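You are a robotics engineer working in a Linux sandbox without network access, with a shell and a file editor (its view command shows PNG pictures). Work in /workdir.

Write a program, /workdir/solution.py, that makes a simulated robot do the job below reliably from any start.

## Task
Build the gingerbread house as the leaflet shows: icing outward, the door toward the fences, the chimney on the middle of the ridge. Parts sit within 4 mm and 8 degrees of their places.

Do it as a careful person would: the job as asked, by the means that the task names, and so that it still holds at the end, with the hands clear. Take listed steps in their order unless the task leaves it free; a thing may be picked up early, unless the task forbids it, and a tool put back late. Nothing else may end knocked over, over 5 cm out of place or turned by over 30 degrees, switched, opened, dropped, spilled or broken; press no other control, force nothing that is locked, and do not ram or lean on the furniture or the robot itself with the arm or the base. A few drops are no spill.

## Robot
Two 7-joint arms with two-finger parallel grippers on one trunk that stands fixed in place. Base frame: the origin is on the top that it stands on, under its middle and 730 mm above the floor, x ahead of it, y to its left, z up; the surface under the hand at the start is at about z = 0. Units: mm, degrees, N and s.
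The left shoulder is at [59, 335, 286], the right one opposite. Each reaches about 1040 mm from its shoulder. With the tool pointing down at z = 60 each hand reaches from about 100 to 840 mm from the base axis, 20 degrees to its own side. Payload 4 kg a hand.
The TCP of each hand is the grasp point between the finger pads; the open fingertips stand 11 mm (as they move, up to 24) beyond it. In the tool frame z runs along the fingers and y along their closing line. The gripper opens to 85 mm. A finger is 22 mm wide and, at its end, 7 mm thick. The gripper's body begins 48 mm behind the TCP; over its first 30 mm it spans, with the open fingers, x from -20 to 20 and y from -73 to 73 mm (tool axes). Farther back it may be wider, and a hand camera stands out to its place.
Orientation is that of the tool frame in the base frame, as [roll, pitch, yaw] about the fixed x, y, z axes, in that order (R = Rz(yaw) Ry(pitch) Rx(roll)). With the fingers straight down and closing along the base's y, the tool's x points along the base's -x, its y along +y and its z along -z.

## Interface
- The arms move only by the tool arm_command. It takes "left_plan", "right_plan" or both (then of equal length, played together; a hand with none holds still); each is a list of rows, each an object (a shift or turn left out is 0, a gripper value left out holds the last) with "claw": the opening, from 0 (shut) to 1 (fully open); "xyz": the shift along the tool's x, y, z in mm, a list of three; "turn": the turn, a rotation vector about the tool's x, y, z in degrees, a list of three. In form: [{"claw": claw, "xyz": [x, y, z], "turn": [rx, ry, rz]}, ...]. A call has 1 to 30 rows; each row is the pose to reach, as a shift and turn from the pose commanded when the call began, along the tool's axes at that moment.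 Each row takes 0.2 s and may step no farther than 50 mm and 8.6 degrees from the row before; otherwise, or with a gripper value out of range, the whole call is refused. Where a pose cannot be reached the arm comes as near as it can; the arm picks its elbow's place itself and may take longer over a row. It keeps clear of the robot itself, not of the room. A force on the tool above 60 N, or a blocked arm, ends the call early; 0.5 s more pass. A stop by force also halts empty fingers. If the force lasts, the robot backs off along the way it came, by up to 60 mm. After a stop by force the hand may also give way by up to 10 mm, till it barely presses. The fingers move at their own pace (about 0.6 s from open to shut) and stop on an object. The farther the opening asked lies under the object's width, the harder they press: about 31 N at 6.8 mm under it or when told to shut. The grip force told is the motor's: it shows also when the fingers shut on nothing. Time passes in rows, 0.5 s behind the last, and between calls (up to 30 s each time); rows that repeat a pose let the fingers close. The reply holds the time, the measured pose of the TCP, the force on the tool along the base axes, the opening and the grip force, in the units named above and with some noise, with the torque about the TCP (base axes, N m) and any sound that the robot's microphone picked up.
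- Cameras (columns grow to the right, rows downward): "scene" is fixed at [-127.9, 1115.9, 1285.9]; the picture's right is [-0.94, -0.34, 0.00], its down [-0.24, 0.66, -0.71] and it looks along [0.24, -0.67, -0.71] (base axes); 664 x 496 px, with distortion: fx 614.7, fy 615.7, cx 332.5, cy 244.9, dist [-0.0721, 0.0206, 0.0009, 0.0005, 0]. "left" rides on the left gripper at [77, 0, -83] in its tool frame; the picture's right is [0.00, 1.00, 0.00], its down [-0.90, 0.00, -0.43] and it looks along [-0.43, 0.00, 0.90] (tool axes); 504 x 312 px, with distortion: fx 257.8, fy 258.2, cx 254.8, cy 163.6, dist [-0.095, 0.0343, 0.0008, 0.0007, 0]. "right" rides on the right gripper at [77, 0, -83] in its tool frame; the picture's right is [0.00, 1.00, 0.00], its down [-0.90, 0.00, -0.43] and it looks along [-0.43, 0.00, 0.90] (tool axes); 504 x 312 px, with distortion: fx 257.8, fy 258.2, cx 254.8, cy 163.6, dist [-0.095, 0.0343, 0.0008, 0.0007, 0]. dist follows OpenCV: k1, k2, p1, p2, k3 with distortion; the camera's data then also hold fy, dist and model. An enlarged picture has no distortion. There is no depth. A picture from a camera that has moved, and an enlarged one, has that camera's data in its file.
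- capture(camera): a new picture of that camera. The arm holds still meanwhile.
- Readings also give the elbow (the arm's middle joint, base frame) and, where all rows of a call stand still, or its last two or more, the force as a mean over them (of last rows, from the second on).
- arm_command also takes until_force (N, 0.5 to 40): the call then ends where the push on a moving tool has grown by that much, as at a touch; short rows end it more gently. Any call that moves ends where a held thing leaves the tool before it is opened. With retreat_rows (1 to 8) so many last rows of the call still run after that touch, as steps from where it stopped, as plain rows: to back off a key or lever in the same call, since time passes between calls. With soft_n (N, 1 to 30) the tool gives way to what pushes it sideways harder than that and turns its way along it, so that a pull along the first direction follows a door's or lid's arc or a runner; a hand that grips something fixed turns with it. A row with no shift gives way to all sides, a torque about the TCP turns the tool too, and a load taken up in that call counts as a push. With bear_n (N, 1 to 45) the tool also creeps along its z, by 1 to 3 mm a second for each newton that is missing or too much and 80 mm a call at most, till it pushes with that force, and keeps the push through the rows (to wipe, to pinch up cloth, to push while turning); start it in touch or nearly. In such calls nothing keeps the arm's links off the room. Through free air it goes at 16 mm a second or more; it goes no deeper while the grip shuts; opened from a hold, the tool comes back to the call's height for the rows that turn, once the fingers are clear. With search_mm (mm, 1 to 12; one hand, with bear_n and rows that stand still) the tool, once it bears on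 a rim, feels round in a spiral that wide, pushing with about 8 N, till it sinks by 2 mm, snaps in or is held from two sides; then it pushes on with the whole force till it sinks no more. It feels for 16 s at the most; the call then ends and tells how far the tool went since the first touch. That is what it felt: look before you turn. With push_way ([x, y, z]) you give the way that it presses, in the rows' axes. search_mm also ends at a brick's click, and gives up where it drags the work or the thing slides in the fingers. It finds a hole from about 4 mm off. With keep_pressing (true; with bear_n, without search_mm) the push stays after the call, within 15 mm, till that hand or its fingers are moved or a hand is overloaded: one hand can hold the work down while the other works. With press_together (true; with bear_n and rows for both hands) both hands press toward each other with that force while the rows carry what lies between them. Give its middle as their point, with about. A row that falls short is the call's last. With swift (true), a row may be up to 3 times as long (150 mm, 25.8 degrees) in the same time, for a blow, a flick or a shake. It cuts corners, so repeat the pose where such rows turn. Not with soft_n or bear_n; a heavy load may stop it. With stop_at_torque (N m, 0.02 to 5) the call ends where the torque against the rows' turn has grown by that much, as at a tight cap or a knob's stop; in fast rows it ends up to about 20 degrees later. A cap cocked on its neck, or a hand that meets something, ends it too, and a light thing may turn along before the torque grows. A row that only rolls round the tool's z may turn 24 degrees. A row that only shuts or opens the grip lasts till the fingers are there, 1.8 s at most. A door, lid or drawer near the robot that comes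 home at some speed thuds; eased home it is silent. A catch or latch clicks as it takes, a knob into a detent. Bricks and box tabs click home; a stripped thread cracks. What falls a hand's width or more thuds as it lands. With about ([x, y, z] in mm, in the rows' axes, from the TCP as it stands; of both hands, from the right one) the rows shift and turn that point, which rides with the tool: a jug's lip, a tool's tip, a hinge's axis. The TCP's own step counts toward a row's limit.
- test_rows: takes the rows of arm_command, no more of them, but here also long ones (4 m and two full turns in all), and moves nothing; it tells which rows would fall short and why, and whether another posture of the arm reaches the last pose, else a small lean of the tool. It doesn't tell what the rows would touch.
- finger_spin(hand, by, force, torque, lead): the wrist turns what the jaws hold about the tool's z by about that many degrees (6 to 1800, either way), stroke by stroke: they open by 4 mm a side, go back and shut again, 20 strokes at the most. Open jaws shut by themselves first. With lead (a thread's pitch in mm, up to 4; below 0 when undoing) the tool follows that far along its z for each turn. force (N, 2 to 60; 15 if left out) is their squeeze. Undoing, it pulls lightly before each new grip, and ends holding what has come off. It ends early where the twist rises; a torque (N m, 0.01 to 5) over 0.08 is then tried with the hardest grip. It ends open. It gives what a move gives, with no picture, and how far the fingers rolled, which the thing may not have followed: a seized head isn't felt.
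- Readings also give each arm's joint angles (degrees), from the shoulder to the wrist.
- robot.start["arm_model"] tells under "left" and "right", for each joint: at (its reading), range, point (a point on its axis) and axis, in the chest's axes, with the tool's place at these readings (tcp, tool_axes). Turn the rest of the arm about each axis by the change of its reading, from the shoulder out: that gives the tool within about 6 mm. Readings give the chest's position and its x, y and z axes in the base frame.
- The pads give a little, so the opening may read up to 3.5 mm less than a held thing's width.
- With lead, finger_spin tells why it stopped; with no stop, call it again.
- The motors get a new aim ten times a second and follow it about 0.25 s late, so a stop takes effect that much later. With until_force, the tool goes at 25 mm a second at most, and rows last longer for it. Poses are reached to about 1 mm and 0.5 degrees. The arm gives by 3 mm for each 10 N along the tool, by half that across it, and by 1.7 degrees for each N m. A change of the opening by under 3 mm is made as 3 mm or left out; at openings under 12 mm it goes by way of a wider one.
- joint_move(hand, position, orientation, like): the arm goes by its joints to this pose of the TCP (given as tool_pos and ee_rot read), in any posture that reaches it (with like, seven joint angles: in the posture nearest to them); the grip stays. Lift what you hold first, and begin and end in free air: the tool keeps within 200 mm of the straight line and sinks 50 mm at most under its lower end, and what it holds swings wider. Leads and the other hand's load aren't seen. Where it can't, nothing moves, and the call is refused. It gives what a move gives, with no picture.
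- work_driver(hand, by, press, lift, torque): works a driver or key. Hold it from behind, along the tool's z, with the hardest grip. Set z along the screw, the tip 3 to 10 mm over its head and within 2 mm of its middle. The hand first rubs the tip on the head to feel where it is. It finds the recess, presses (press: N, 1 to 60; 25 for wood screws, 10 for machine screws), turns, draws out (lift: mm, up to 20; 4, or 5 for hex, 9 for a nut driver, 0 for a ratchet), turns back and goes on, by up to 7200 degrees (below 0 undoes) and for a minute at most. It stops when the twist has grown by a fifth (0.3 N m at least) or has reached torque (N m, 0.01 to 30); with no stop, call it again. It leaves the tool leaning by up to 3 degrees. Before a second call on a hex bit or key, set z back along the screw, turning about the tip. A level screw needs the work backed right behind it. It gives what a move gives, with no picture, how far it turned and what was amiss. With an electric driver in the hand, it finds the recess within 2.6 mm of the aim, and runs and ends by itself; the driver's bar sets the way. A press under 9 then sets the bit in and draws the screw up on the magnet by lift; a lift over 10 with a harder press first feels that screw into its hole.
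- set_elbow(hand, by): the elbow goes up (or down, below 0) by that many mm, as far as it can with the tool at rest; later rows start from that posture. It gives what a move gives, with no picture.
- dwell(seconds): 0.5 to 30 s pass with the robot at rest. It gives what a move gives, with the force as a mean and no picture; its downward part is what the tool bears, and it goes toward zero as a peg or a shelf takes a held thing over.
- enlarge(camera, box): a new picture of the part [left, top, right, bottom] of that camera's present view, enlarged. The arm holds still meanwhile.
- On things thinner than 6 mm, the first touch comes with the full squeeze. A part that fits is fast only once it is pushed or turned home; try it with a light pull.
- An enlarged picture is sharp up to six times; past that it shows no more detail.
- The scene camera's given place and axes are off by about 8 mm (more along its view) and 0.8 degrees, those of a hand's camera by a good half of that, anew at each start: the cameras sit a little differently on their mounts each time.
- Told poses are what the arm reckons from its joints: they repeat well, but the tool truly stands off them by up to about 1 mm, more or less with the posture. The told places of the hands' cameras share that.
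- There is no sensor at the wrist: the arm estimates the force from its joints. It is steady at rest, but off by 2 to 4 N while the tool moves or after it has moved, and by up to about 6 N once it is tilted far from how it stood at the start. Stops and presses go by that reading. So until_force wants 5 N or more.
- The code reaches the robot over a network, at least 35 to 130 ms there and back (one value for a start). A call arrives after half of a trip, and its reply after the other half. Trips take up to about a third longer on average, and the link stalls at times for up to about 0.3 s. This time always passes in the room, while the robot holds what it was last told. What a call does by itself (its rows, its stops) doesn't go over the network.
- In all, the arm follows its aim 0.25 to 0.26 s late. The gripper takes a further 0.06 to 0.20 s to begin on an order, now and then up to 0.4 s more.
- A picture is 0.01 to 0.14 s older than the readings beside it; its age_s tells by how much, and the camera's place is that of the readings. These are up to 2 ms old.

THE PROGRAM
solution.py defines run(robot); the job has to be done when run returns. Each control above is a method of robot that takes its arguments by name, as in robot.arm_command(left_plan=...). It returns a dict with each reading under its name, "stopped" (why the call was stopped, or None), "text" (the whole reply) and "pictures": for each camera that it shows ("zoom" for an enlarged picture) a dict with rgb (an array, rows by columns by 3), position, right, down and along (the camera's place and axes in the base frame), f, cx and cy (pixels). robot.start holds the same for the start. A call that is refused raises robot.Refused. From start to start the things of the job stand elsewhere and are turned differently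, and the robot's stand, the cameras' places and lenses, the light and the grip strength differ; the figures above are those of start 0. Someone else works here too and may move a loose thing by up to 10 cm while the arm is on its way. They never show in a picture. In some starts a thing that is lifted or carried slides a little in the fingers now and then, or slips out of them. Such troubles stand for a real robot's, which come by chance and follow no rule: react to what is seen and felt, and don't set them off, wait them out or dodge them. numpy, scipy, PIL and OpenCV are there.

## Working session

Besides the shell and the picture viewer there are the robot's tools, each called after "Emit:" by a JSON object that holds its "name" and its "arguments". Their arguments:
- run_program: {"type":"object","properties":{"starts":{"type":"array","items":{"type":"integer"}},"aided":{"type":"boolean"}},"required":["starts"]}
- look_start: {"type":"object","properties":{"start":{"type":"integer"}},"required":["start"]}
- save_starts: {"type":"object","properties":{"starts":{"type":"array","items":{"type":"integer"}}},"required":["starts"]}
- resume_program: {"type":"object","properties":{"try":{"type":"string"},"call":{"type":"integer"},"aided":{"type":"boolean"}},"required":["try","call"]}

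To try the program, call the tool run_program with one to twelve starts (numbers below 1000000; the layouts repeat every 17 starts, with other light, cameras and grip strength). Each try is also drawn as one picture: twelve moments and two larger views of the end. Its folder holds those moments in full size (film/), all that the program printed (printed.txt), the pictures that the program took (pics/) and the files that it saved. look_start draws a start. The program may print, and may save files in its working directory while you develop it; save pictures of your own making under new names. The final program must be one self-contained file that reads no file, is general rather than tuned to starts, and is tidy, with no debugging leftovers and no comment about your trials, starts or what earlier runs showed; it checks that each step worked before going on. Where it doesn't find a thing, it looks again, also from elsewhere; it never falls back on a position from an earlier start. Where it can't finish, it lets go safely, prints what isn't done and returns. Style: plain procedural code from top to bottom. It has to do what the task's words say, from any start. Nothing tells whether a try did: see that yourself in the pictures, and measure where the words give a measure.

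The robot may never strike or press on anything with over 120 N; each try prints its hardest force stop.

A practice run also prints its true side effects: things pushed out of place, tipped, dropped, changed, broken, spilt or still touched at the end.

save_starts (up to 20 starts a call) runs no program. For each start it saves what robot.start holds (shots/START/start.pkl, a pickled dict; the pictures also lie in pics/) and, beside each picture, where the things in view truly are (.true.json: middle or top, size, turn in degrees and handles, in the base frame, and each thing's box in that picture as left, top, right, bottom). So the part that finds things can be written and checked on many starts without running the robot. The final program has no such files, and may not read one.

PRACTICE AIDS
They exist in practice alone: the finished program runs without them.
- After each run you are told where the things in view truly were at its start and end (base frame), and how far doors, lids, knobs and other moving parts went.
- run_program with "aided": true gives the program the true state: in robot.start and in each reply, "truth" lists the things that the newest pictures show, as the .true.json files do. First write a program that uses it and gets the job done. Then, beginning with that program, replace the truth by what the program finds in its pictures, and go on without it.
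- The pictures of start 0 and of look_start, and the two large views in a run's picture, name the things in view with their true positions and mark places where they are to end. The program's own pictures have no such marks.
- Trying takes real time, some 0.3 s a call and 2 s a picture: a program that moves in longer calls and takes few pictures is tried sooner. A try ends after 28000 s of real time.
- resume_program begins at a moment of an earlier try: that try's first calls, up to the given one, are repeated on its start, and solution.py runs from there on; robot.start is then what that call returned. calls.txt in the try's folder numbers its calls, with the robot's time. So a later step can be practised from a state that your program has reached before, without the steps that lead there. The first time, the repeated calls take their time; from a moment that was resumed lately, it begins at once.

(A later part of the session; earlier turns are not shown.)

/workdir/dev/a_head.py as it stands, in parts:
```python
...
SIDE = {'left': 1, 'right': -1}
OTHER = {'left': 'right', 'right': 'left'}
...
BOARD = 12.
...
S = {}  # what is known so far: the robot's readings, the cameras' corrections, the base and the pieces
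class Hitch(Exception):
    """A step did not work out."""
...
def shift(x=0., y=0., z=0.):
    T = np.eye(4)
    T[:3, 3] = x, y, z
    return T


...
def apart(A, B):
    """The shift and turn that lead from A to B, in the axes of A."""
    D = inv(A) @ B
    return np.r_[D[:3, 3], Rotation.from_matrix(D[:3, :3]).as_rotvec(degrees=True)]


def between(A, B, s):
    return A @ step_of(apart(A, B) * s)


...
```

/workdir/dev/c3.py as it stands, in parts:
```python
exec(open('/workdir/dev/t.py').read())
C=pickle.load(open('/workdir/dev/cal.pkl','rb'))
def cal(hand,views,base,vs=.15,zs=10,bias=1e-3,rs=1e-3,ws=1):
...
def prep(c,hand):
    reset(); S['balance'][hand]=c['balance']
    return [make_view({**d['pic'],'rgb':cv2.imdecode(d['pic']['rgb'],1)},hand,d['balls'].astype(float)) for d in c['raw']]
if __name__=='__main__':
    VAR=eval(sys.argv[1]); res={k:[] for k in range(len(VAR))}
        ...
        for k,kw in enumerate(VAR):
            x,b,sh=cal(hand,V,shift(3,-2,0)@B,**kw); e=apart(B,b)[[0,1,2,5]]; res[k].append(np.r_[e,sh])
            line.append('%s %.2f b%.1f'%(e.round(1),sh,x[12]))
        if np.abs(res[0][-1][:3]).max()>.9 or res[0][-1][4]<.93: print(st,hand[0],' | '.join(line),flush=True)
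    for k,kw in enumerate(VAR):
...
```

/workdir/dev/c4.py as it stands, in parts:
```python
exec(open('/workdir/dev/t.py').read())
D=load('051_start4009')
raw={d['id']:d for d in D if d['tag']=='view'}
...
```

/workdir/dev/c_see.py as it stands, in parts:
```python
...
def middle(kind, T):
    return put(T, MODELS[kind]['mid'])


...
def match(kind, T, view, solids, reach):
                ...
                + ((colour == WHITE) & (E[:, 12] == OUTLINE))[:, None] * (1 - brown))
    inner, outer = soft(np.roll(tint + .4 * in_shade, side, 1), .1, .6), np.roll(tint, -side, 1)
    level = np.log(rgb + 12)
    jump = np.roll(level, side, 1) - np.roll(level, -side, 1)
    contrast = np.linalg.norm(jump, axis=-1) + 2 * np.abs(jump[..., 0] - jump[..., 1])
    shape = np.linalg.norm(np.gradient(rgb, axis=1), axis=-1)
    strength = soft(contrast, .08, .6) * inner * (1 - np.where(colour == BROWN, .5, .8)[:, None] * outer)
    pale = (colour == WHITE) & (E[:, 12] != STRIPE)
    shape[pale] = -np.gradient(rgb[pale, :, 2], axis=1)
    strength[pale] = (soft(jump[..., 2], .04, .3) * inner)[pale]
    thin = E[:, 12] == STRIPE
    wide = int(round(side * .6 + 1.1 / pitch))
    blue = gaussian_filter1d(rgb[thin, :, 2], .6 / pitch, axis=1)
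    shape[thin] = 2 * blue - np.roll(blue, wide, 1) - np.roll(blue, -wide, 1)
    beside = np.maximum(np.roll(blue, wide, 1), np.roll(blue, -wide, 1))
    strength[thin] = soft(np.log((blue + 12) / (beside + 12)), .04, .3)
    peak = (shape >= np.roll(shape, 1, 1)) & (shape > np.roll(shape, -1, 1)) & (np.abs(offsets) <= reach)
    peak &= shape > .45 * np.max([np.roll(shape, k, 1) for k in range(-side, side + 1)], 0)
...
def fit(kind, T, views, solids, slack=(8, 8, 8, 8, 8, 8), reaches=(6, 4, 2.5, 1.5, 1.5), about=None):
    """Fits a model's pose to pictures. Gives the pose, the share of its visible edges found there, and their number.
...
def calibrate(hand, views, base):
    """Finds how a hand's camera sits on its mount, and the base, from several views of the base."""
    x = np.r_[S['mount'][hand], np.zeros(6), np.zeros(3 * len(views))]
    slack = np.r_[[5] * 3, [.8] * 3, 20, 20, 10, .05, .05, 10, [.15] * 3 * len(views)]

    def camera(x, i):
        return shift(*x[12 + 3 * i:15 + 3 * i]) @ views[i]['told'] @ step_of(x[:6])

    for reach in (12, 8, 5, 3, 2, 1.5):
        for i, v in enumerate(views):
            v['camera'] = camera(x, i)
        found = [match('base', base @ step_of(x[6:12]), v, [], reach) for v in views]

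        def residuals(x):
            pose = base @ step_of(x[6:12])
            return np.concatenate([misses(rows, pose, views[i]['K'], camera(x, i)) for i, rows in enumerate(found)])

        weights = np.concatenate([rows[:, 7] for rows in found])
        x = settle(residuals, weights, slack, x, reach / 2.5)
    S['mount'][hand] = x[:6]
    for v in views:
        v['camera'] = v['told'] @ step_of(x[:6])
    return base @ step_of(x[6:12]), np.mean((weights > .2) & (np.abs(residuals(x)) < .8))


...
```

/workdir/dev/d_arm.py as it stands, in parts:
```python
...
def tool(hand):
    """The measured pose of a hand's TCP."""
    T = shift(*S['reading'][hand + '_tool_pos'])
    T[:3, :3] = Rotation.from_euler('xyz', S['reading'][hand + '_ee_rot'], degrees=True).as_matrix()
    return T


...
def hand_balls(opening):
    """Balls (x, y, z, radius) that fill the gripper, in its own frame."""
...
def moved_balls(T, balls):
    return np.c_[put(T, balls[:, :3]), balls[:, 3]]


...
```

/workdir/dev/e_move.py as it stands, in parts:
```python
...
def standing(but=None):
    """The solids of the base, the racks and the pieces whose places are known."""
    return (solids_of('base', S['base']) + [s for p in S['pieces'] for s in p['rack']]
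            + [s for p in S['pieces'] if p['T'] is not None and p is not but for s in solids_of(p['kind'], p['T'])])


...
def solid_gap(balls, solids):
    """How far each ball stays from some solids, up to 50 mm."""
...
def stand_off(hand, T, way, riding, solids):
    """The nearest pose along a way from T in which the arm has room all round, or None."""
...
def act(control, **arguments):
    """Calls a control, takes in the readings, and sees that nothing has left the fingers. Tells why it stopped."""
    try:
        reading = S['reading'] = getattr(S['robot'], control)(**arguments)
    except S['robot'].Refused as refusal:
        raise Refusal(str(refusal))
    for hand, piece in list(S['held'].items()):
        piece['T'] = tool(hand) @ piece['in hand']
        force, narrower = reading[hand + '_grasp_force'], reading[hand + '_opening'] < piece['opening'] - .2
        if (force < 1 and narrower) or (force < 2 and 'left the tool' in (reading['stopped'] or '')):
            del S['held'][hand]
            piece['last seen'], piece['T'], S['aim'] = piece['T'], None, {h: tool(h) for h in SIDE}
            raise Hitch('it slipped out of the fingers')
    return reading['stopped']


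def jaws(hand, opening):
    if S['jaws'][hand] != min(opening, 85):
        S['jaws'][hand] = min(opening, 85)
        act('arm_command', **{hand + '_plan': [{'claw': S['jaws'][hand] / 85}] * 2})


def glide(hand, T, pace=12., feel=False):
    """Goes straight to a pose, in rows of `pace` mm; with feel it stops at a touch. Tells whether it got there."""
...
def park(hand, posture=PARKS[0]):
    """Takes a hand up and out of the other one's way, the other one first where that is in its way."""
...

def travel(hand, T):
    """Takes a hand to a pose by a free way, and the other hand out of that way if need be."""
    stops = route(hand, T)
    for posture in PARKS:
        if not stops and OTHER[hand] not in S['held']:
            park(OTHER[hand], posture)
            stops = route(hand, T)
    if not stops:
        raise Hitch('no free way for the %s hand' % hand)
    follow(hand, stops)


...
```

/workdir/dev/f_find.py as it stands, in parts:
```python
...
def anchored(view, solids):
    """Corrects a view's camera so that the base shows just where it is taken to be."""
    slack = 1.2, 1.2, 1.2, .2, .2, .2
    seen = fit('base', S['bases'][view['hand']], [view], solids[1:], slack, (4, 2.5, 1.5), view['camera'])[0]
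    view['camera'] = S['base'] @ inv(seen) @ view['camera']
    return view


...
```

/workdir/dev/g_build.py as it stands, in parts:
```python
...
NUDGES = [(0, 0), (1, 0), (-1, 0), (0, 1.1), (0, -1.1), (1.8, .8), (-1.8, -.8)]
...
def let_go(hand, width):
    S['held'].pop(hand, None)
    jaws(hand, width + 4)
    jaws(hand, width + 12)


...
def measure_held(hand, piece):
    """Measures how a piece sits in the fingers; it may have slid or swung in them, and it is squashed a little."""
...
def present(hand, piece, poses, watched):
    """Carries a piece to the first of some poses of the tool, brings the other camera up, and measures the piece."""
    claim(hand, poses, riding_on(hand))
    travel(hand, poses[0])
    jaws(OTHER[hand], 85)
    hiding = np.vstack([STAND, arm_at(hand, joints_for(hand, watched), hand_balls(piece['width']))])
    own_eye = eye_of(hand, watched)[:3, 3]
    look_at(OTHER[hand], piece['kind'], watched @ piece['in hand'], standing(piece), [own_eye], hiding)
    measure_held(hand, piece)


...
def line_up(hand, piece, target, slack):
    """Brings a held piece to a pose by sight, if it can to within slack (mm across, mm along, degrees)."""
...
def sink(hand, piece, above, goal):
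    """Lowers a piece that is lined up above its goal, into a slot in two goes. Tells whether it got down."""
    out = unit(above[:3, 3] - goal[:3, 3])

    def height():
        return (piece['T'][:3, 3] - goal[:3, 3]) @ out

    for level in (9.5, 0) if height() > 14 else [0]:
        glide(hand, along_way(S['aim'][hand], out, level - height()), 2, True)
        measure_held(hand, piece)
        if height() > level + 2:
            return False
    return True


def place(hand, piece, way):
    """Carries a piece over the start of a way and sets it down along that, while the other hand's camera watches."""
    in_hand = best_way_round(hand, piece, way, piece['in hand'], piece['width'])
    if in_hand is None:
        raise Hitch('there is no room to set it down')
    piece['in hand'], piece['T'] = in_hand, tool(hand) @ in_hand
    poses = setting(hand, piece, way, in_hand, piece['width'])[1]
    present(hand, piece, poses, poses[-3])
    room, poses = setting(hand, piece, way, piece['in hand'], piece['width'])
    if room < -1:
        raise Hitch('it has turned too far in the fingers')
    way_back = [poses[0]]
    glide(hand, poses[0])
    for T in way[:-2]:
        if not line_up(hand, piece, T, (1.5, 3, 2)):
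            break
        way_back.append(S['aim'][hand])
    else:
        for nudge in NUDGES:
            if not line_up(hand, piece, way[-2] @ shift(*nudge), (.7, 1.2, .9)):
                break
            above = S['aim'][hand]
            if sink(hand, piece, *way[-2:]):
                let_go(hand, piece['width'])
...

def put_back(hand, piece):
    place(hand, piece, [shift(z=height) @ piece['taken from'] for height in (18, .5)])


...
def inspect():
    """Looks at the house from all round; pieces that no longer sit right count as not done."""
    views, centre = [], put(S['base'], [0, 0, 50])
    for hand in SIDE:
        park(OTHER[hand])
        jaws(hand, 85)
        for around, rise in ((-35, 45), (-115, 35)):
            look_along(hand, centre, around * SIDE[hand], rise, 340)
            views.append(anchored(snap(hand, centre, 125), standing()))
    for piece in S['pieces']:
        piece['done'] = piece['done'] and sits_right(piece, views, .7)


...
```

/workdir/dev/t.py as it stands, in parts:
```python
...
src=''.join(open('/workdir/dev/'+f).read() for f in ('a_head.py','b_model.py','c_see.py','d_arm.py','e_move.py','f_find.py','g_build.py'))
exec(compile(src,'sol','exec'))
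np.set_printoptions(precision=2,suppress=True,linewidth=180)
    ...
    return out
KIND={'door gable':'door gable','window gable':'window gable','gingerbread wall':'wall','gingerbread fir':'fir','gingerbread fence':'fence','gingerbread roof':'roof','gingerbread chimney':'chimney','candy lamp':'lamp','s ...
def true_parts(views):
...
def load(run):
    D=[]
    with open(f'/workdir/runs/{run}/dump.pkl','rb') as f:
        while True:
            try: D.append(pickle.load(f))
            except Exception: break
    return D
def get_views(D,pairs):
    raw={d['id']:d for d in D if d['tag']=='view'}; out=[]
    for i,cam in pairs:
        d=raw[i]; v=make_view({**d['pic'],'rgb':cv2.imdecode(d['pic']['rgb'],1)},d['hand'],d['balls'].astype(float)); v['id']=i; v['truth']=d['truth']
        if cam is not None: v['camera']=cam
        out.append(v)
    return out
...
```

View /tmp/m.png

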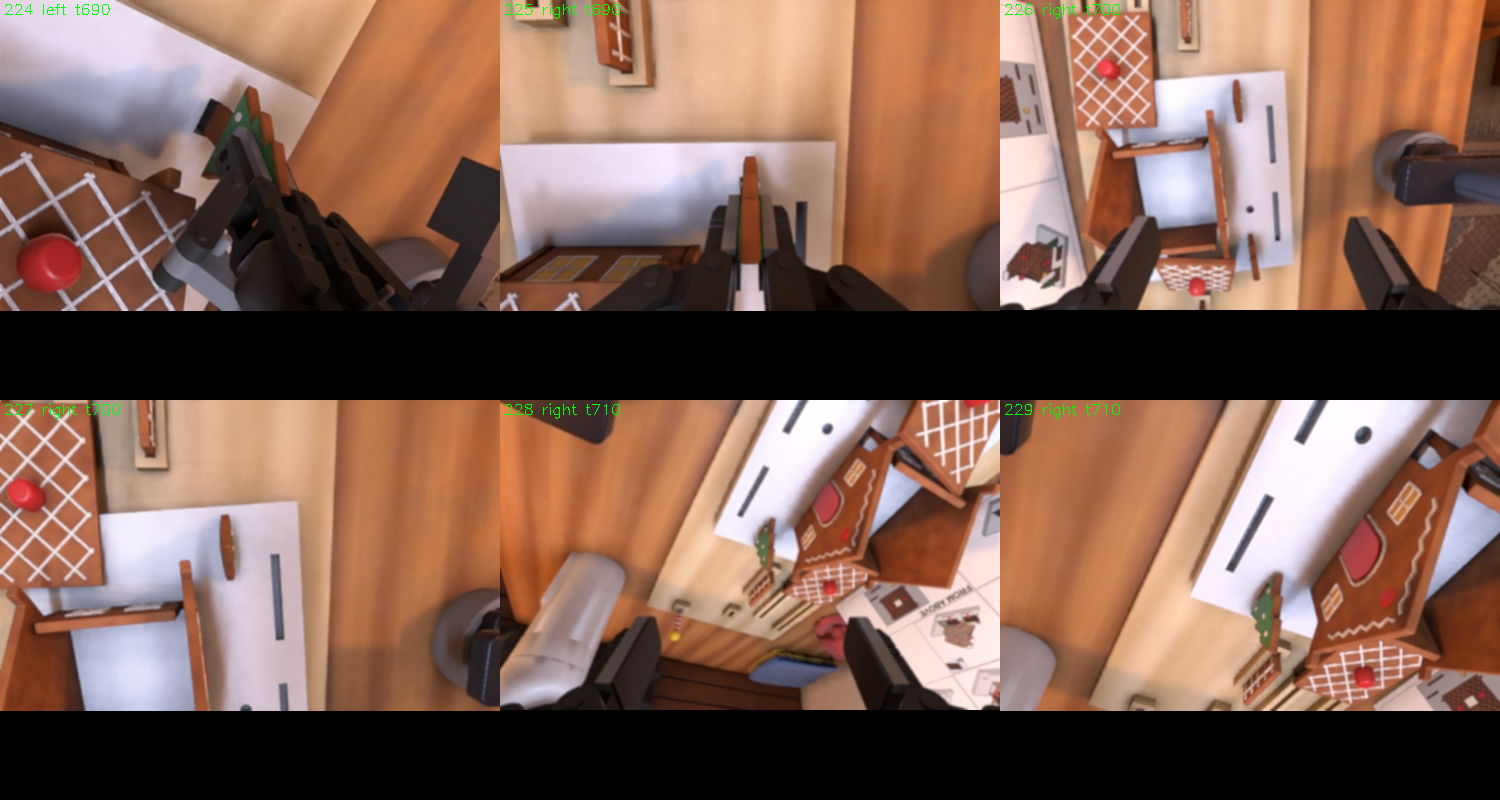

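```bash
cd /workdir && cat dev/a_head.py | head -60; grep -n "" dev/b_model.py | sed -n 1,120p | cut -d: -f2-; grep -n "def hand_balls" -A22 dev/d_arm.py
```

```text
"""Builds the gingerbread house.

Every piece has a small 3D model. The hand cameras are calibrated on the slotted base, the models are searched for
and fitted in their pictures, and each piece is picked, checked in the hand, set in its place and checked again.
Poses are 4 x 4 matrices in the robot's base frame; lengths are in mm and angles in degrees.
"""
from heapq import heappop, heappush
from itertools import islice, product

import cv2
import numpy as np
from scipy.ndimage import gaussian_filter1d
from scipy.spatial.distance import cdist
from scipy.spatial.transform import Rotation

SIDE = {'left': 1, 'right': -1}
OTHER = {'left': 'right', 'right': 'left'}
UP = np.array([0., 0, 1])
BOARD = 12.
FLOORS = (3, BOARD + 3, BOARD + 22)
S = {}  # what is known so far: the robot's readings, the cameras' corrections, the base and the pieces


class Hitch(Exception):
    """A step did not work out."""


class Refusal(Hitch):
    """The robot has refused a call, and nothing has moved."""


# ---------------------------------------------------------------- poses

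def shift(x=0., y=0., z=0.):
    T = np.eye(4)
    T[:3, 3] = x, y, z
    return T


def turn(x=0., y=0., z=0.):
    T = np.eye(4)
    T[:3, :3] = cv2.Rodrigues(np.radians([x, y, z]))[0]
    return T


def inv(T):
    return np.linalg.inv(T)


def put(T, points):
    """Points, given in the frame T, in the frame that T is given in."""
    return np.asarray(points, float) @ T[:3, :3].T + T[:3, 3]


def unit(v):
    return v / np.maximum(np.linalg.norm(v, axis=-1, keepdims=True), 1e-9)


def step_of(d):
    """The pose for a shift and a turn, given as six numbers."""

# ---------------------------------------------------------------- models

BROWN, WHITE, RED, GREEN, YELLOW, ICING, AROUND = range(7)
OUTLINE, STRIPE, PATCH = range(3)
FLAT = turn(z=-90) @ turn(y=-90)


def ring(r, u=0., v=0., n=16):
    a = np.arange(n) * 2 * np.pi / n
    return np.c_[u + r * np.cos(a), v + r * np.sin(a)]


def oblong(u0, u1, v0, v1):
    return np.array([(u0, v0), (u1, v0), (u1, v1), (u0, v1)], float)


def mirrored(half):
    return np.array(half + [(-u, v) for u, v in half[::-1] if u], float)


def side_normals(outline):
    return unit(np.roll(outline, -1, 0) - outline) @ [[0, -1], [1, 0]]


def slab(outline, half, colour=BROWN, at=np.eye(4), rounded=1.):
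    """An outline in (y, z), drawn out along x, with rounded edges. It is kept as a core that swells by `rounded`."""
    after = side_normals(outline)
    before = np.roll(after, 1, 0)
    core = outline - rounded * (before + after) / (1 + (before * after).sum(1, keepdims=True))
    return dict(core=core, half=half - rounded, rounded=rounded, colour=colour, at=at,
                box=np.array([np.r_[-half, outline.min(0)], np.r_[half, outline.max(0)]]))


def block(outline, z0, z1, colour=BROWN, rounded=1.):
    """An outline in (x, y), drawn out along z."""
    return slab(outline, (z1 - z0) / 2, colour, shift(z=(z0 + z1) / 2) @ FLAT, rounded)


def outline_gap(outline, p):
    """Signed distance of 2D points from an outline, below 0 inside."""
    e = np.roll(outline, -1, 0) - outline
    w = p[:, None] - outline
    off = w - e * np.clip((w * e).sum(-1) / (e * e).sum(-1), 0, 1)[..., None]
    side = e[:, 0] * w[..., 1] - e[:, 1] * w[..., 0]
    above, next_above = w[..., 1] >= 0, w[..., 1] >= e[:, 1]
    winding = (above & ~next_above & (side > 0)).sum(1) - (~above & next_above & (side < 0)).sum(1)
    return np.sqrt((off * off).sum(-1).min(1)) * np.where(winding, -1, 1)


def slab_gap(s, p):
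    a, b = outline_gap(s['core'], p[:, 1:]), np.abs(p[:, 0]) - s['half']
    return np.hypot(np.maximum(a, 0), np.maximum(b, 0)) + np.minimum(np.maximum(a, b), 0) - s['rounded']


def along(line, pitch, closed=False):
    """Points and tangents along a 2D line."""
    line = np.array(line, float)
    for a, b in zip(line, np.roll(line, -1, 0) if closed else line[1:]):
        n = max(1, round(np.linalg.norm(b - a) / pitch))
        for i in range(n):
            yield a + (b - a) * (i + .5) / n, unit(b - a)


def spots(outline, pitch, low, high):
    """A grid of 2D points whose distance from the outline lies between low and high."""
    mid, reach = (outline.max(0) + outline.min(0)) / 2, np.ptp(outline, axis=0) / 2 + max(high, 0)
    u, v = (m + pitch * np.arange(-(r // pitch), r // pitch + 1) for m, r in zip(mid, reach))
    p = np.stack(np.meshgrid(u, v), -1).reshape(-1, 2)
    d = outline_gap(outline, p)
    return p[(d > low) & (d < high)]


def model(slabs, stripes=(), patches=(), faces=(), same=(), pitch=3.):
    """A piece: its slabs, and the icing stripes and coloured patches that each of its iced faces carries.

    A face looks along its own -x. Edges are rows of point, tangent, two face normals, type, colour and size;
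    marks are rows of point, normal and colour. same lists the turns that leave the piece looking alike.
    """
    edges, marks, skin = [], [], []
    front = np.array([-1., 0, 0])

    def edge(T, p, t, n1, n2, kind, colour, size):
        R = T[:3, :3]
        edges.append(np.r_[put(T, p), R @ t, R @ n1, R @ n2, kind, colour, size])

    def mark(T, x, points, normal, colour):
        marks.extend(np.r_[put(T, np.r_[x, p]), T[:3, :3] @ normal, colour] for p in points)

    for s in slabs:
        T, o, h, r = s['at'], s['core'], s['half'], s['rounded']
        out = np.c_[np.zeros(len(o)), side_normals(o)]
        for face in (front, -front):
            x = face[0] * h
            for p, t in along(o, pitch, True):
                edge(T, np.r_[x, p], np.r_[0, t], face, np.array([0, t[1], -t[0]]), OUTLINE, s['colour'], r)
            mark(T, face[0] * (h + r), spots(o, np.ptp(o, axis=0).min() / 7 + 1.5, -1e3, r / 2 - 1.5),
                 face, s['colour'])
            for corner, normal in zip(o, unit(out + face) if r > 2 else []):
                mark(T, x + r * normal[0], [corner + r * normal[1:]], normal, s['colour'])
            skin.extend(np.r_[put(T, np.r_[x, p]), r] for p in [*o, *(p for p, _ in along(o, 14, True) if r < 2)])
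        for corner, n1, n2 in zip(o, np.roll(out, 1, 0), out):
            for p, _ in along([(-h, 0), (h, 0)], pitch):
                edge(T, np.r_[p[0], corner], front, n1, n2, OUTLINE, s['colour'], r)
        for p, t in along(o, 8, True):
            for q, _ in along([(-h, 0), (h, 0)], 8):
                mark(T, q[0], [p + r * np.array([t[1], -t[0]])], np.array([0, t[1], -t[0]]), s['colour'])
    plain = np.array(marks)
    marks = []
    for T in faces:
        for line in stripes:
            for p, t in along(line, pitch):
                edge(T, np.r_[-.7, p], np.r_[0, t], front, front, STRIPE, WHITE, 0)
            mark(T, -.7, [p for p, _ in along(line, 2 * pitch)], front, ICING)
        for o, colour, height in patches:
            for p, t in along(o, pitch, True):
                edge(T, np.r_[-height, p], np.r_[0, t], front, np.array([0, t[1], -t[0]]), PATCH, colour, 0)
            mark(T, -height, spots(o, np.ptp(o, axis=0).min() / 5, -1e3, -1.5), front, colour)
        local = put(inv(T), plain[:, :3])
        bare = np.abs(local[:, 0]) > .1
64:def hand_balls(opening):
65-    """Balls (x, y, z, radius) that fill the gripper, in its own frame."""
66-    tip, h = fingertip(opening), opening / 2
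67-    finger = [(x, h + 3.7, tip - z, 3.7) for x in (-7.5, 0, 7.5) for z in (3.7, 10, 17, 24, 31, 38)]
68-    finger += [(x, h + 9, tip - z, 5) for x in (-5, 5) for z in (28, 38)]
69-    knuckle, elbow = (h + 8, tip - 47), (h + 25, tip - 51.5)
70-    outer = [knuckle, *np.linspace(elbow, (55 + .155 * h, -64 - .56 * h), 9)]
71-    finger += [(x, y, z, 7.5) for x in (-7.5, 7.5) for y, z in outer]
72-    finger += [(x, y, z, 8) for x in (-11.5, 11.5) for y, z in np.linspace(knuckle, (13, -77), 5)[1:4]]
73-    finger += [(0, 42, -76 - .25 * h, 13), (0, 16, -80, 22)]
74-    body = [(0, 0, -115, 42), (0, 0, -160, 46), (0, 0, -205, 48), (0, 0, -255, 48), (0, 0, -HAND, 55),
75-            (81, 0, -106, 22), (55, 0, -122, 18), (-45, 0, -107, 20)]
76-    return np.array(finger + [(x, -y, z, r) for x, y, z, r in finger] + body)
77-
78-
79-def moved_balls(T, balls):
80-    return np.c_[put(T, balls[:, :3]), balls[:, 3]]
81-
82-
83-def rod(a, b, radius, n):
84-    return np.c_[np.linspace(a, b, n), np.full(n, radius)]
85-
86-
```

```bash
cd /workdir && cat > dev/c5.py <<'E'
import sys
G=float(sys.argv[1]); sys.argv=sys.argv[:1]+sys.argv[2:]
code=open('/workdir/dev/c3.py').read().replace("exec(open('/workdir/dev/t.py').read())","")
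tsrc=open('/workdir/dev/t.py').read().replace("exec(compile(src,","""src=src.replace("    shape = np.linalg.norm(np.gradient(rgb, axis=1), axis=-1)","    light = (rgb / 255) ** G\\n    shape = np.linalg.norm(np.gradient(light, axis=1), axis=-1)").replace("-np.gradient(rgb[pale, :, 2]","-np.gradient(light[pale, :, 2]")
exec(compile(src,""")
exec(tsrc); exec(code.replace("res[k].append(np.r_[e,sh])","res[k].append(np.r_[e,sh,x[12]])").replace("if np.abs(res[0][-1][:3]).max()>.9 or res[0][-1][4]<.93","if 0"))
E
(python3 dev/c5.py 1 "[{'bias':1,'vs':.5,'rs':.1}]" > /tmp/a.txt &) ; python3 dev/c5.py 2.2 "[{'bias':1,'vs':.5,'rs':.1}]" > /tmp/b.txt; sleep 3; cat /tmp/a.txt /tmp/b.txt
```

```text
{'bias': 1, 'vs': 0.5, 'rs': 0.1} mean [-0.23 -0.06  0.07 -0.04  1.    0.45] sd [0.41 0.29 0.65 0.1  0.   0.15] max [1.58 0.75 2.55 0.28 1.   0.74]
{'bias': 1, 'vs': 0.5, 'rs': 0.1} mean [-0.25 -0.05  0.09 -0.03  1.   -0.18] sd [0.4  0.29 0.62 0.1  0.   0.08] max [1.57 0.74 2.53 0.26 1.   0.34]
```

```bash
cd /workdir && ls -d runs/04[5-9]*/ runs/05*/ | while read d; do [ -f $d/dump.pkl ] && echo -n "$(basename $d) "; done; echo; cat > dev/c6.py <<'E'
# re-runs calibration and fits of saved runs with a variant; writes errors against the truth
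import sys, glob
tag, G, KW = sys.argv[1], float(sys.argv[2]), eval(sys.argv[3])
tsrc=open('/workdir/dev/t.py').read().replace("exec(compile(src,","""src=src.replace("    shape = np.linalg.norm(np.gradient(rgb, axis=1), axis=-1)","    light = (rgb / 255) ** G\\n    shape = np.linalg.norm(np.gradient(light, axis=1), axis=-1)").replace("-np.gradient(rgb[pale, :, 2]","-np.gradient(light[pale, :, 2]")
exec(compile(src,""")
exec(tsrc); exec(open('/workdir/dev/c3.py').read().replace("exec(open('/workdir/dev/t.py').read())","").split("if __name__")[0])
NAME={'wall':'gingerbread wall','fir':'gingerbread fir','fence':'gingerbread fence','roof':'gingerbread roof','chimney':'gingerbread chimney','lamp':'candy lamp'}
out=[]; seen=set()
for f in sorted(glob.glob('/workdir/runs/04[7-9]*/dump.pkl')+glob.glob('/workdir/runs/05[01]*/dump.pkl'),reverse=True):
    run=f.split('/')[-2]; st=run.split('_')[1]
    if st in seen or (st,'left') not in C: continue
    seen.add(st); D=load(run); mount={}; bases={}
    for hand in SIDE:
        c=C[(st,hand)]; B=shift(c['true'][0],c['true'][1],34)
        x,bases[hand],_=cal(hand,prep(c,hand),shift(2,-1,0)@B,**KW); mount[hand]=x[:6]
    base=between(*bases.values(),.5); off=base[:3,3]-B[:3,3]
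    fits=[d for d in D if d['tag']=='fit' and d['sure']>.5 and d['t']<691+1e4*(st!='start4009')]
    for d in fits[::2]:
        S.update(d['state']); S.update(mount=mount,bases=bases,base=base)
        piece=[p for p in S['pieces'] if p['name']==d['name']][0]; kind=d['kind']
        if np.abs(piece['dent']-np.eye(4)).max()>.01: continue
        V=get_views(D,[(i,None) for i,_ in d['views']])
        what='held' if d['about'] is not None else 'sits' if d['slack'][0]==3 else 'confirm'
        if what!='confirm': V=[anchored(v,standing()) for v in V]
        tr=[t for v in V[-1:] for t in v['truth'] if t['name']==NAME.get(kind,kind)]
        if not tr: continue
        T,share,count=fit(kind,d['T'],V,standing(piece),d['slack'],(2.5,1.5,1.5),about=d['about'])
        t=min(tr,key=lambda t:np.linalg.norm(middle(kind,T)-t['centre'])); e=middle(kind,T)-t['centre']
        if np.linalg.norm(e)<8: out.append((st,kind,what,d['views'][0][0],e,off,share))
    pickle.dump(out,open('/tmp/ev_%s.pkl'%tag,'wb'))
E
cat > dev/c7.py <<'E'
import sys,pickle,numpy as np
np.set_printoptions(precision=2,suppress=True,linewidth=200,floatmode='fixed',sign=' ')
R={t:{r[:4]:r[4:] for r in pickle.load(open('/tmp/ev_%s.pkl'%t,'rb'))} for t in sys.argv[1:]}
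keys=set.intersection(*map(set,R.values())); print(len(keys),len({k[0] for k in keys}))
for what in ('held','sits','confirm'):
    for kind in ('door gable','window gable','wall','roof','chimney','fir','lamp','fence'):
        ks=[k for k in keys if k[1]==kind and k[2]==what]
        if not ks: continue
        s='%-7s %-6s %3d'%(what,kind[:6],len(ks))
        for t in R:
            e=np.array([R[t][k][0]-R[t][k][1]*(what!='confirm') for k in ks]); m=e.mean(0)
            s+=' | %s sd %.2f %.2f mx %.1f sh %.2f'%(m.round(1).astype(str).tolist().__str__().replace("'",'').replace(',',''),np.sqrt(e.var(0)[:2].mean()),e[:,2].std(),np.linalg.norm(e-m,axis=1).max(),np.mean([R[t][k][2] for k in ks]))
        print(s)
E
(OMP_NUM_THREADS=1 python3 dev/c6.py old 1 "{}" > /tmp/a.txt 2>&1 &) ; time OMP_NUM_THREADS=1 timeout 570 python3 dev/c6.py g18 1.8 "{'vs':.5,'rs':.1,'zs':.5}"; cat /tmp/a.txt
```

```text
047_start169 047_start2016 047_start2021 047_start3009 047_start3014 047_start3025 048_start221 048_start3025 048_start3031 048_start3048 049_start221 049_start3026 049_start3036 049_start3042 049_start3043 051_start4009 
real	1m42.132s
user	1m40.039s
sys	0m0.567s
```

```bash
cd /workdir && sleep 5; python3 dev/c7.py old g18
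```

```text
752 14
held    door g  31 | [1.7 0.1 -0.6] sd 0.44 0.55 mx 2.1 sh 0.89 | [1.6 0.0 -0.5] sd 0.36 0.41 mx 1.4 sh 0.89
held    window  28 | [-0.2 -0.3 -0.7] sd 0.28 0.42 mx 1.2 sh 0.91 | [-0.0 -0.1 -0.4] sd 0.27 0.37 mx 0.9 sh 0.91
held    wall    94 | [-0.0 0.1 -0.5] sd 0.65 0.51 mx 4.0 sh 0.94 | [0.0 0.1 -0.1] sd 0.60 0.46 mx 3.2 sh 0.93
held    roof    50 | [-0.0 0.1 -0.4] sd 0.42 0.81 mx 2.4 sh 0.85 | [0.1 0.0 -0.1] sd 0.41 0.73 mx 2.6 sh 0.85
held    chimne  43 | [0.1 -0.0 -0.1] sd 0.55 0.57 mx 2.1 sh 0.84 | [0.1 0.0 -0.0] sd 0.46 0.35 mx 1.5 sh 0.82
held    fir     73 | [0.0 0.2 -0.0] sd 0.51 0.99 mx 3.1 sh 0.68 | [-0.1 0.1 -0.1] sd 0.49 0.79 mx 2.2 sh 0.64
held    lamp    29 | [0.0 0.0 0.1] sd 0.28 0.29 mx 0.8 sh 0.75 | [-0.1 -0.0 0.2] sd 0.27 0.28 mx 0.7 sh 0.75
held    fence   59 | [0.0 0.0 -0.2] sd 0.40 0.48 mx 1.4 sh 0.82 | [-0.0 0.0 -0.0] sd 0.37 0.48 mx 1.2 sh 0.83
sits    door g  31 | [1.9 0.0 -0.7] sd 0.40 0.26 mx 1.3 sh 0.85 | [1.8 -0.1 -0.4] sd 0.34 0.21 mx 0.9 sh 0.85
sits    window  14 | [0.1 -0.0 -0.8] sd 0.36 0.21 mx 1.3 sh 0.93 | [0.3 0.0 -0.6] sd 0.32 0.50 mx 1.6 sh 0.92
sits    wall    36 | [-0.0 -0.1 -0.9] sd 0.43 0.26 mx 1.4 sh 0.78 | [0.1 -0.1 -0.5] sd 0.44 0.17 mx 1.9 sh 0.77
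sits    roof    20 | [-0.1 -0.0 0.3] sd 0.37 0.18 mx 0.9 sh 0.86 | [-0.0 -0.1 0.6] sd 0.37 0.12 mx 1.0 sh 0.86
sits    chimne  16 | [0.2 -0.3 -0.4] sd 0.57 0.48 mx 1.8 sh 0.84 | [0.2 -0.3 -0.3] sd 0.50 0.47 mx 1.6 sh 0.76
sits    fir     19 | [-0.2 0.2 -0.3] sd 0.43 0.42 mx 1.6 sh 0.72 | [-0.2 0.1 0.1] sd 0.44 0.57 mx 1.5 sh 0.69
sits    lamp    12 | [0.2 0.1 0.1] sd 0.25 0.15 mx 0.6 sh 0.65 | [-0.0 0.1 0.3] sd 0.27 0.16 mx 0.6 sh 0.64
sits    fence   25 | [-0.2 -0.0 -0.3] sd 0.52 0.22 mx 1.5 sh 0.83 | [-0.3 0.0 0.1] sd 0.43 0.20 mx 1.2 sh 0.83
confirm door g  15 | [2.5 0.2 -0.5] sd 0.42 0.69 mx 1.7 sh 0.78 | [2.1 -0.1 -0.0] sd 0.35 0.36 mx 1.2 sh 0.78
confirm window  14 | [-0.1 0.2 0.1] sd 0.31 0.57 mx 1.8 sh 0.87 | [-0.3 0.2 0.1] sd 0.41 0.28 mx 1.4 sh 0.87
confirm wall    29 | [0.8 1.2 -1.3] sd 0.88 0.93 mx 2.7 sh 0.85 | [0.6 0.9 -1.0] sd 0.76 0.58 mx 2.2 sh 0.85
confirm roof    29 | [-0.0 0.2 -0.3] sd 0.41 0.70 mx 2.5 sh 0.89 | [0.1 0.2 -0.1] sd 0.44 0.38 mx 1.5 sh 0.89
confirm chimne  17 | [-0.9 0.8 -1.4] sd 0.96 1.18 mx 3.1 sh 0.88 | [-0.8 0.8 -1.4] sd 0.90 1.19 mx 3.3 sh 0.85
confirm fir     28 | [-0.7 0.4 -1.2] sd 1.14 1.51 mx 4.1 sh 0.68 | [-0.8 0.3 -1.2] sd 1.20 1.52 mx 3.6 sh 0.63
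confirm lamp    14 | [-0.2 0.1 0.4] sd 0.30 0.59 mx 1.6 sh 0.76 | [-0.1 -0.0 0.4] sd 0.28 0.44 mx 1.1 sh 0.76
confirm fence   26 | [-1.1 -0.4 -1.6] sd 1.34 1.84 mx 4.1 sh 0.83 | [-0.9 -0.2 -1.1] sd 1.07 1.34 mx 3.2 sh 0.84
```

```bash
cd /workdir && sed 's/light = (rgb \/ 255) \*\* G\\\\n    shape = np.linalg.norm(np.gradient(light/light = (rgb \/ 255) ** G\\\\n    shape = np.linalg.norm(np.gradient(rgb/' dev/c6.py > dev/c6p.py; diff dev/c6.py dev/c6p.py | wc -l; (OMP_NUM_THREADS=1 python3 dev/c6.py b1 1 "{'vs':.5,'rs':.1,'zs':.5,'bias':1}" > /tmp/a.txt 2>&1 &) ; OMP_NUM_THREADS=1 python3 dev/c6p.py p18 1.8 "{'vs':.5,'rs':.1,'zs':.5}"; sleep 5; python3 dev/c7.py b1 p18 | head -17; python3 - <<'E'
import pickle,numpy as np
np.set_printoptions(precision=1,suppress=True)
for t in ('old','b1','p18','g18'):
    R=pickle.load(open('/tmp/ev_%s.pkl'%t,'rb'))
    print(t,np.array([r[4][2]-r[5][2] for r in R if r[0]=='start4009' and r[1]=='fir' and r[2]=='held']))
E
```

```text
4
752 14
held    door g  31 | [1.7 0.1 -0.6] sd 0.38 0.45 mx 1.2 sh 0.89 | [1.7 0.1 -0.5] sd 0.36 0.40 mx 1.2 sh 0.89
held    window  28 | [-0.2 -0.2 -0.8] sd 0.27 0.36 mx 1.0 sh 0.91 | [-0.2 -0.2 -0.6] sd 0.27 0.37 mx 0.9 sh 0.91
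held    wall    94 | [0.0 0.1 -0.3] sd 0.65 0.65 mx 3.6 sh 0.93 | [-0.1 0.1 -0.2] sd 0.60 0.48 mx 3.5 sh 0.94
held    roof    50 | [0.1 0.1 -0.3] sd 0.42 0.75 mx 2.4 sh 0.85 | [0.0 0.0 -0.1] sd 0.41 0.73 mx 2.5 sh 0.85
held    chimne  43 | [0.2 -0.0 -0.0] sd 0.47 0.39 mx 1.4 sh 0.85 | [0.1 -0.0 -0.0] sd 0.45 0.36 mx 1.5 sh 0.83
held    fir     73 | [-0.0 0.1 -0.3] sd 0.44 0.64 mx 2.0 sh 0.68 | [-0.1 0.1 -0.1] sd 0.44 0.70 mx 2.0 sh 0.68
held    lamp    29 | [0.0 -0.0 0.1] sd 0.28 0.28 mx 0.7 sh 0.75 | [-0.1 -0.0 0.2] sd 0.28 0.29 mx 0.7 sh 0.75
held    fence   59 | [0.0 0.0 -0.2] sd 0.36 0.48 mx 1.4 sh 0.83 | [-0.0 0.0 -0.0] sd 0.37 0.47 mx 1.2 sh 0.83
sits    door g  31 | [1.9 -0.0 -0.7] sd 0.36 0.18 mx 1.0 sh 0.85 | [1.8 -0.0 -0.5] sd 0.35 0.17 mx 0.9 sh 0.85
sits    window  14 | [0.1 -0.0 -0.8] sd 0.33 0.16 mx 1.1 sh 0.93 | [0.1 -0.0 -0.6] sd 0.35 0.26 mx 1.3 sh 0.93
sits    wall    36 | [-0.0 -0.1 -0.9] sd 0.42 0.24 mx 1.3 sh 0.78 | [-0.0 -0.1 -0.6] sd 0.42 0.22 mx 1.3 sh 0.78
sits    roof    20 | [-0.1 -0.0 0.3] sd 0.37 0.14 mx 0.9 sh 0.87 | [-0.0 -0.1 0.5] sd 0.38 0.14 mx 1.0 sh 0.87
sits    chimne  16 | [0.2 -0.3 -0.4] sd 0.58 0.51 mx 2.0 sh 0.85 | [0.2 -0.3 -0.3] sd 0.51 0.46 mx 1.6 sh 0.77
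sits    fir     19 | [-0.1 0.1 -0.3] sd 0.40 0.44 mx 1.5 sh 0.72 | [-0.2 0.1 -0.1] sd 0.41 0.45 mx 1.5 sh 0.72
sits    lamp    12 | [0.1 0.1 0.1] sd 0.24 0.17 mx 0.5 sh 0.65 | [0.0 0.1 0.3] sd 0.24 0.11 mx 0.6 sh 0.65
sits    fence   25 | [-0.2 -0.0 -0.3] sd 0.48 0.21 mx 1.4 sh 0.83 | [-0.3 -0.0 -0.1] sd 0.50 0.23 mx 1.5 sh 0.83
old [0.2 0.4 0.6 1.5 2.6 1.8 2.6 1.1 0.6 2.2 1.4 1.3 1.5 1.2 1.9 0.8 0.1]
b1 [ 0.2  0.4  0.4  0.1  0.3  0.8 -0.1 -0.   0.2  0.1  0.6 -0.2  0.8  0.4
 -0.4 -0.  -0.5]
p18 [ 0.4  0.7  0.6  0.4  0.9  1.1  0.5  0.3  0.4  0.5  0.9  0.2  0.9  0.7
 -0.   0.2 -0.4]
g18 [ 0.4  0.7  0.3  0.2  1.6  1.2  1.6  0.2  0.2  0.5  0.8  0.2  0.9  0.7
  0.   0.1 -0.4]
```

```bash
cd /workdir && cat dev/mkres.py dev/mk.sh dev/z_drop.py; grep -l "left the tool" runs/0[2-5]*/log.txt | wc -l; grep -h -A1 "left the tool" runs/0[3-5]*/log.txt | cut -c1-130 | head -50
```

```text
# mkres.py RUN VIEWID BODYFILE: solution.py that carries the dumped state of that moment
exec(open('/workdir/dev/t.py').read())
import base64,zlib,os
D=load(sys.argv[1]); d=[d for d in D if d['tag']=='fit' and int(sys.argv[2]) in [i for i,_ in d['views']]][0]
st={k:v for k,v in d['state'].items() if k!='dice'}
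open('/workdir/dev/z_state.py','w').write("\nimport base64 as _b, zlib as _z, pickle as _pp\n_STATE=_pp.loads(_z.decompress(_b.b64decode(%r)))\n"%base64.b64encode(zlib.compress(pickle.dumps(st))))
os.system('/workdir/dev/mk.sh z_state.py '+sys.argv[3])
#!/bin/sh
# mk.sh [extra files]: builds solution.py
cd /workdir/dev && cat a_head.py b_model.py c_see.py d_arm.py e_move.py f_find.py g_build.py "$@" > ../solution.py && python3 -m py_compile ../solution.py && wc -l ../solution.py

# ---- development: provoked drops
_D = {'done': set(), 'rng': None}
@_wrap('travel')
def _(old, hand, T):
    piece = S['held'].get(hand)
    if _D['rng'] is None: _D['rng'] = np.random.default_rng(int(abs(S['mount']['left'][0]) * 1e6))
    if piece and piece['name'] not in _D['done'] and 'gable' not in piece['name']:
        _D['done'].add(piece['name']); stops = route(hand, T)
        if stops and _D['rng'].random() < .6:
            q = np.array(S['reading'][hand + '_joint angles']); d = stops[0] - q
            s = min(_D['rng'].uniform(1, 12) / np.abs(d).max(), .5)
            follow(hand, [q + d * s]); _log('  PROVOKE', piece['name'], middle(piece['kind'], piece['T']))
            del S['held'][hand]; jaws(hand, piece['width'] + 12); S['robot'].dwell(seconds=1); snap(hand)
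            piece['last seen'], piece['T'] = piece['T'], None
            raise Hitch('dropped on purpose')
    return old(hand, T)
@_wrap('fit_in')
def _(old, piece):
    if piece.get('failed'): return
    try: old(piece)
    except Hitch:
        piece['failed'] = True
        for hand, p in list(S['held'].items()): put_back(hand, p)
@_wrap('inspect')
def _(old):
    if all(p['done'] or p.get('failed') for p in S['pieces']) and not _D.get('seen'): _D['seen'] = 1; old()
ATTEMPTS = 5
17
 552   #319 arm_command ['stopped in row 1 (right hand): the held thing left the tool; the commanded pose is now the measured one'
 553   HITCH it slipped out of the fingers
--
 601   #343 arm_command ['stopped in row 3 (right hand): the held thing left the tool; the commanded pose is now the measured one'
 602   HITCH it slipped out of the fingers
--
 649   #364 arm_command ['stopped in row 2 (right hand): the held thing left the tool; the commanded pose is now the measured one'
 652   #366 arm_command ['stopped in row 2 (right hand): the held thing left the tool; the commanded pose is now the measured one'
 655   #368 arm_command ['stopped in row 2 (right hand): the held thing left the tool; the commanded pose is now the measured one'
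 663   squeeze True 32.0 aside 0.5>0.2 29.7:30.5/0.2 29.1:30.0/3.0 28.5:32.5/0.0 27.8:28.0/0.0 27.0:28.8/6.5
--
 540   #302 arm_command ['stopped in row 2 (right hand): the held thing left the tool; the commanded pose is now the measured one'
 546   squeeze True 28.5 aside 0.1>0.3 26.2:26.2/0.1 25.6:25.9/0.9 25.0:25.6/1.6 24.3:25.0/0.0 23.5:23.0/25.9 22.5:24.0/4.6
--
 556   #299 arm_command ['stopped in row 2 (right hand): the held thing left the tool; the commanded pose is now the measured one'
 560   squeeze True 47 aside 1.6>-0.6 44.7:46.0/2.8 44.1:45.5/0.9 43.5:45.2/5.5
--
 474   #263 arm_command ['stopped in row 5 (right hand): the held thing left the tool; the commanded pose is now the measured one'
 476   HITCH it slipped out of the fingers
--
 564   #319 joint_move ['stopped (right hand): the held thing left the tool; the commanded pose is now the measured one']
 567   HITCH it slipped out of the fingers
--
 453   #264 joint_move ['heard: thud', 'stopped (right hand): the held thing left the tool; the commanded pose is now the measured
 455   HITCH it slipped out of the fingers
--
 548   #313 arm_command ['stopped in row 2 (right hand): the held thing left the tool; the commanded pose is now the measured one'
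 550   squeeze True 47 aside -0.3>0.1 44.7:46.0/1.8 44.1:46.0/3.7
--
 520   #302 arm_command ['stopped in row 2 (left hand): the held thing left the tool; the commanded pose is now the measured one']
 531   #310 arm_command ['stopped in row 2 (left hand): the held thing left the tool; the commanded pose is now the measured one']
 536   squeeze False 47 aside -0.4>-0.1 44.7:44.3/0.1 44.1:44.3/0.1 43.5:43.6/1.1 42.8:43.2/1.8 42.0:45.7/0.1 41.0:41.0/0.8
--
 690   #495 arm_command ['stopped in row 5 (right hand): the held thing left the tool; the commanded pose is now the measured one'
 692   HITCH it slipped out of the fingers
--
1302   #829 arm_command ['stopped in row 5 (right hand): the held thing left the tool; the commanded pose is now the measured one'
1305     held v[392, 393] n1 sure 0.68 moved [-0.1 -0.7  4.9 -0.8  0.   0.1] | goal [-0.8 -0.1 15.6 -0.5  0.5  0.3] true [230, -78
```

```bash
cd /workdir && python3 - <<'E'
import re
def sub(f,a,b,n=1):
    s=open('dev/'+f).read(); assert s.count(a)==n,(f,a,s.count(a)); open('dev/'+f,'w').write(s.replace(a,b))
sub('c_see.py',"    shape[pale] = -np.gradient(rgb[pale, :, 2], axis=1)\n","    shape[pale] = -np.gradient(rgb[pale, :, 2] ** GAMMA, axis=1)\n")
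sub('a_head.py',"FLOORS = (3, BOARD + 3, BOARD + 22)\n","FLOORS = (3, BOARD + 3, BOARD + 22)\nGAMMA = 1.8  # pixel values to this power go with the light, in which blur does not shift an edge\n")
sub('c_see.py',"20, 20, 10, .05, .05, 10, [.15] * 3 * len(views)]","20, 20, .5, .05, .05, 10, [.5] * 3 * len(views)]")
sub('e_move.py',"""        force, narrower = reading[hand + '_grasp_force'], reading[hand + '_opening'] < piece['opening'] - .2
        if (force < 1 and narrower) or (force < 2 and 'left the tool' in (reading['stopped'] or '')):
            del S['held'][hand]
            piece['last seen'], piece['T'], S['aim'] = piece['T'], None, {h: tool(h) for h in SIDE}
            raise""","""        narrower = reading[hand + '_opening'] < piece['opening'] - .2
        if reading[hand + '_grasp_force'] < 1 and (narrower or 'left the tool' in (reading['stopped'] or '')):
            del S['held'][hand]
            S['aim'] = {h: tool(h) for h in SIDE}
            spread(hand)
            piece['last seen'], piece['T'] = piece['T'], None
            raise""")
sub('e_move.py',"""def travel(hand, T):""",'''def spread(hand):
    """Opens empty fingers fully. Where they have no room for that, they first open a little and draw back."""
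    T, needed = S['aim'][hand], np.vstack([hand_balls(opening) for opening in range(5, 86, 20)])
    if S['jaws'][hand] < 85 and solid_gap(moved_balls(T, needed), standing()).min() < 6:
        jaws(hand, S['reading'][hand + '_opening'] + 8)
        back = stand_off(hand, T, -T[:3, 2], needed, standing())
        if back is None or not glide(hand, back, 6, True):
            park(hand)
    jaws(hand, 85)


def travel(hand, T):''')
sub('f_find.py',"jaws(hand, 85)","spread(hand)",2)
sub('g_build.py',"jaws(hand, 85)","spread(hand)")
sub('g_build.py',"jaws(OTHER[hand], 85)","spread(OTHER[hand])")
sub('g_build.py',"""    for level in (9.5, 0) if height() > 14 else [0]:""","""    for level, most in ((9.5, 11.5), (0, 5)) if height() > 14 else [(0, 2.5)]:""")
sub('g_build.py',"        if height() > level + 2:\n","        if height() > most:\n")
sub('g_build.py','''def place(hand, piece, way):''','''def set_down(hand, piece, way, way_back):
    """Takes a held piece along a way by sight, a little to the side if need be, and notes the poses that lead back."""
    for T in way[:-2]:
        if not line_up(hand, piece, T, (1.5, 3, 2)):
            raise Hitch('it cannot be lined up')
        way_back.append(S['aim'][hand])
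    for nudge in NUDGES:
        if not line_up(hand, piece, way[-2] @ shift(*nudge), (.7, 1.2, .9)):
            break
        way_back.append(S['aim'][hand])
        if sink(hand, piece, *way[-2:]):
            return
        glide(hand, way_back.pop(), 4)
        measure_held(hand, piece)
    raise Hitch('it does not go in')


def place(hand, piece, way):''')
s=open('dev/g_build.py').read()
a=s.index("    for T in way[:-2]:\n        if not line_up(hand, piece, T, (1.5, 3, 2)):\n            break"); b=s.index("def put_back")
s=s[:a]+'''    try:
        set_down(hand, piece, way, way_back)
    except Hitch:
        for T in way_back[::-1] if hand in S['held'] else []:
            glide(hand, T, 4)
        raise
    let_go(hand, piece['width'])
    glide(hand, S['aim'][hand] @ shift(z=apart(*poses[-2:])[2]), 6)


'''+s[b:]
open('dev/g_build.py','w').write(s)
E
grep -n "85)" dev/[e-g]_*.py | grep jaws
cat > dev/c8.py <<'E'
exec(open('/workdir/dev/t.py').read())
import glob
needed=np.vstack([hand_balls(o) for o in range(5,86,20)]); G={}
for f in sorted(glob.glob('/workdir/runs/04[7-9]*/dump.pkl')):
    last=None
    for d in load(f.split('/')[-2]):
        if d['tag']=='piece':
            S.update(d['state'])
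            for h in SIDE:
                if S['jaws'][h]<85: G.setdefault(last,[]).append(round(solid_gap(moved_balls(S['aim'][h],needed),standing()).min()))
            last=d['name']
for k,v in G.items(): print(k,sorted(v))
E
python3 dev/c8.py
```

```text
dev/e_move.py:171:    if S['jaws'][hand] != min(opening, 85):
dev/e_move.py:172:        S['jaws'][hand] = min(opening, 85)
dev/e_move.py:232:    jaws(hand, 85)
door gable [17, 17, 17, 17, 17, 18, 18, 18, 18, 18, 18, 18, 19, 19, 19]
window gable [17, 18, 18, 18, 18, 18, 18, 18, 18, 18, 19, 19, 19, 19, 19]
left wall [20, 21, 21, 21, 21, 21, 21, 22, 22, 22, 22, 22, 22, 22, 23]
right wall [20, 21, 21, 21, 21, 21, 21, 21, 22, 22, 22, 22, 22, 22, 23]
left roof [13, 19, 20, 21, 21, 21, 21, 21, 22, 23, 23, 23, 23, 23, 24]
right roof [12, 13, 14, 16, 21, 21, 22, 23, 23, 23, 24, 24, 24, 24, 24]
chimney [14, 15, 15, 15, 17, 19, 20, 21, 21, 22, 22, 22, 22, 22, 24]
left fir [17, 19, 20, 20, 20, 20, 20, 20, 20, 21, 21, 21, 21, 22, 22]
right fir [19, 19, 20, 20, 20, 21, 21, 21, 21, 21, 21, 22, 22, 22, 22]
lamp [15, 15, 15, 15, 15, 15, 16, 16, 16, 16, 16, 16, 22, 22, 24]
left fence [7, 11, 11, 12, 12, 12, 12, 12, 12, 12, 12, 13, 13, 13, 14]
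right fence [5, 6, 6, 7, 7, 7, 7, 7, 7, 8, 8, 8, 8, 8, 8]
```

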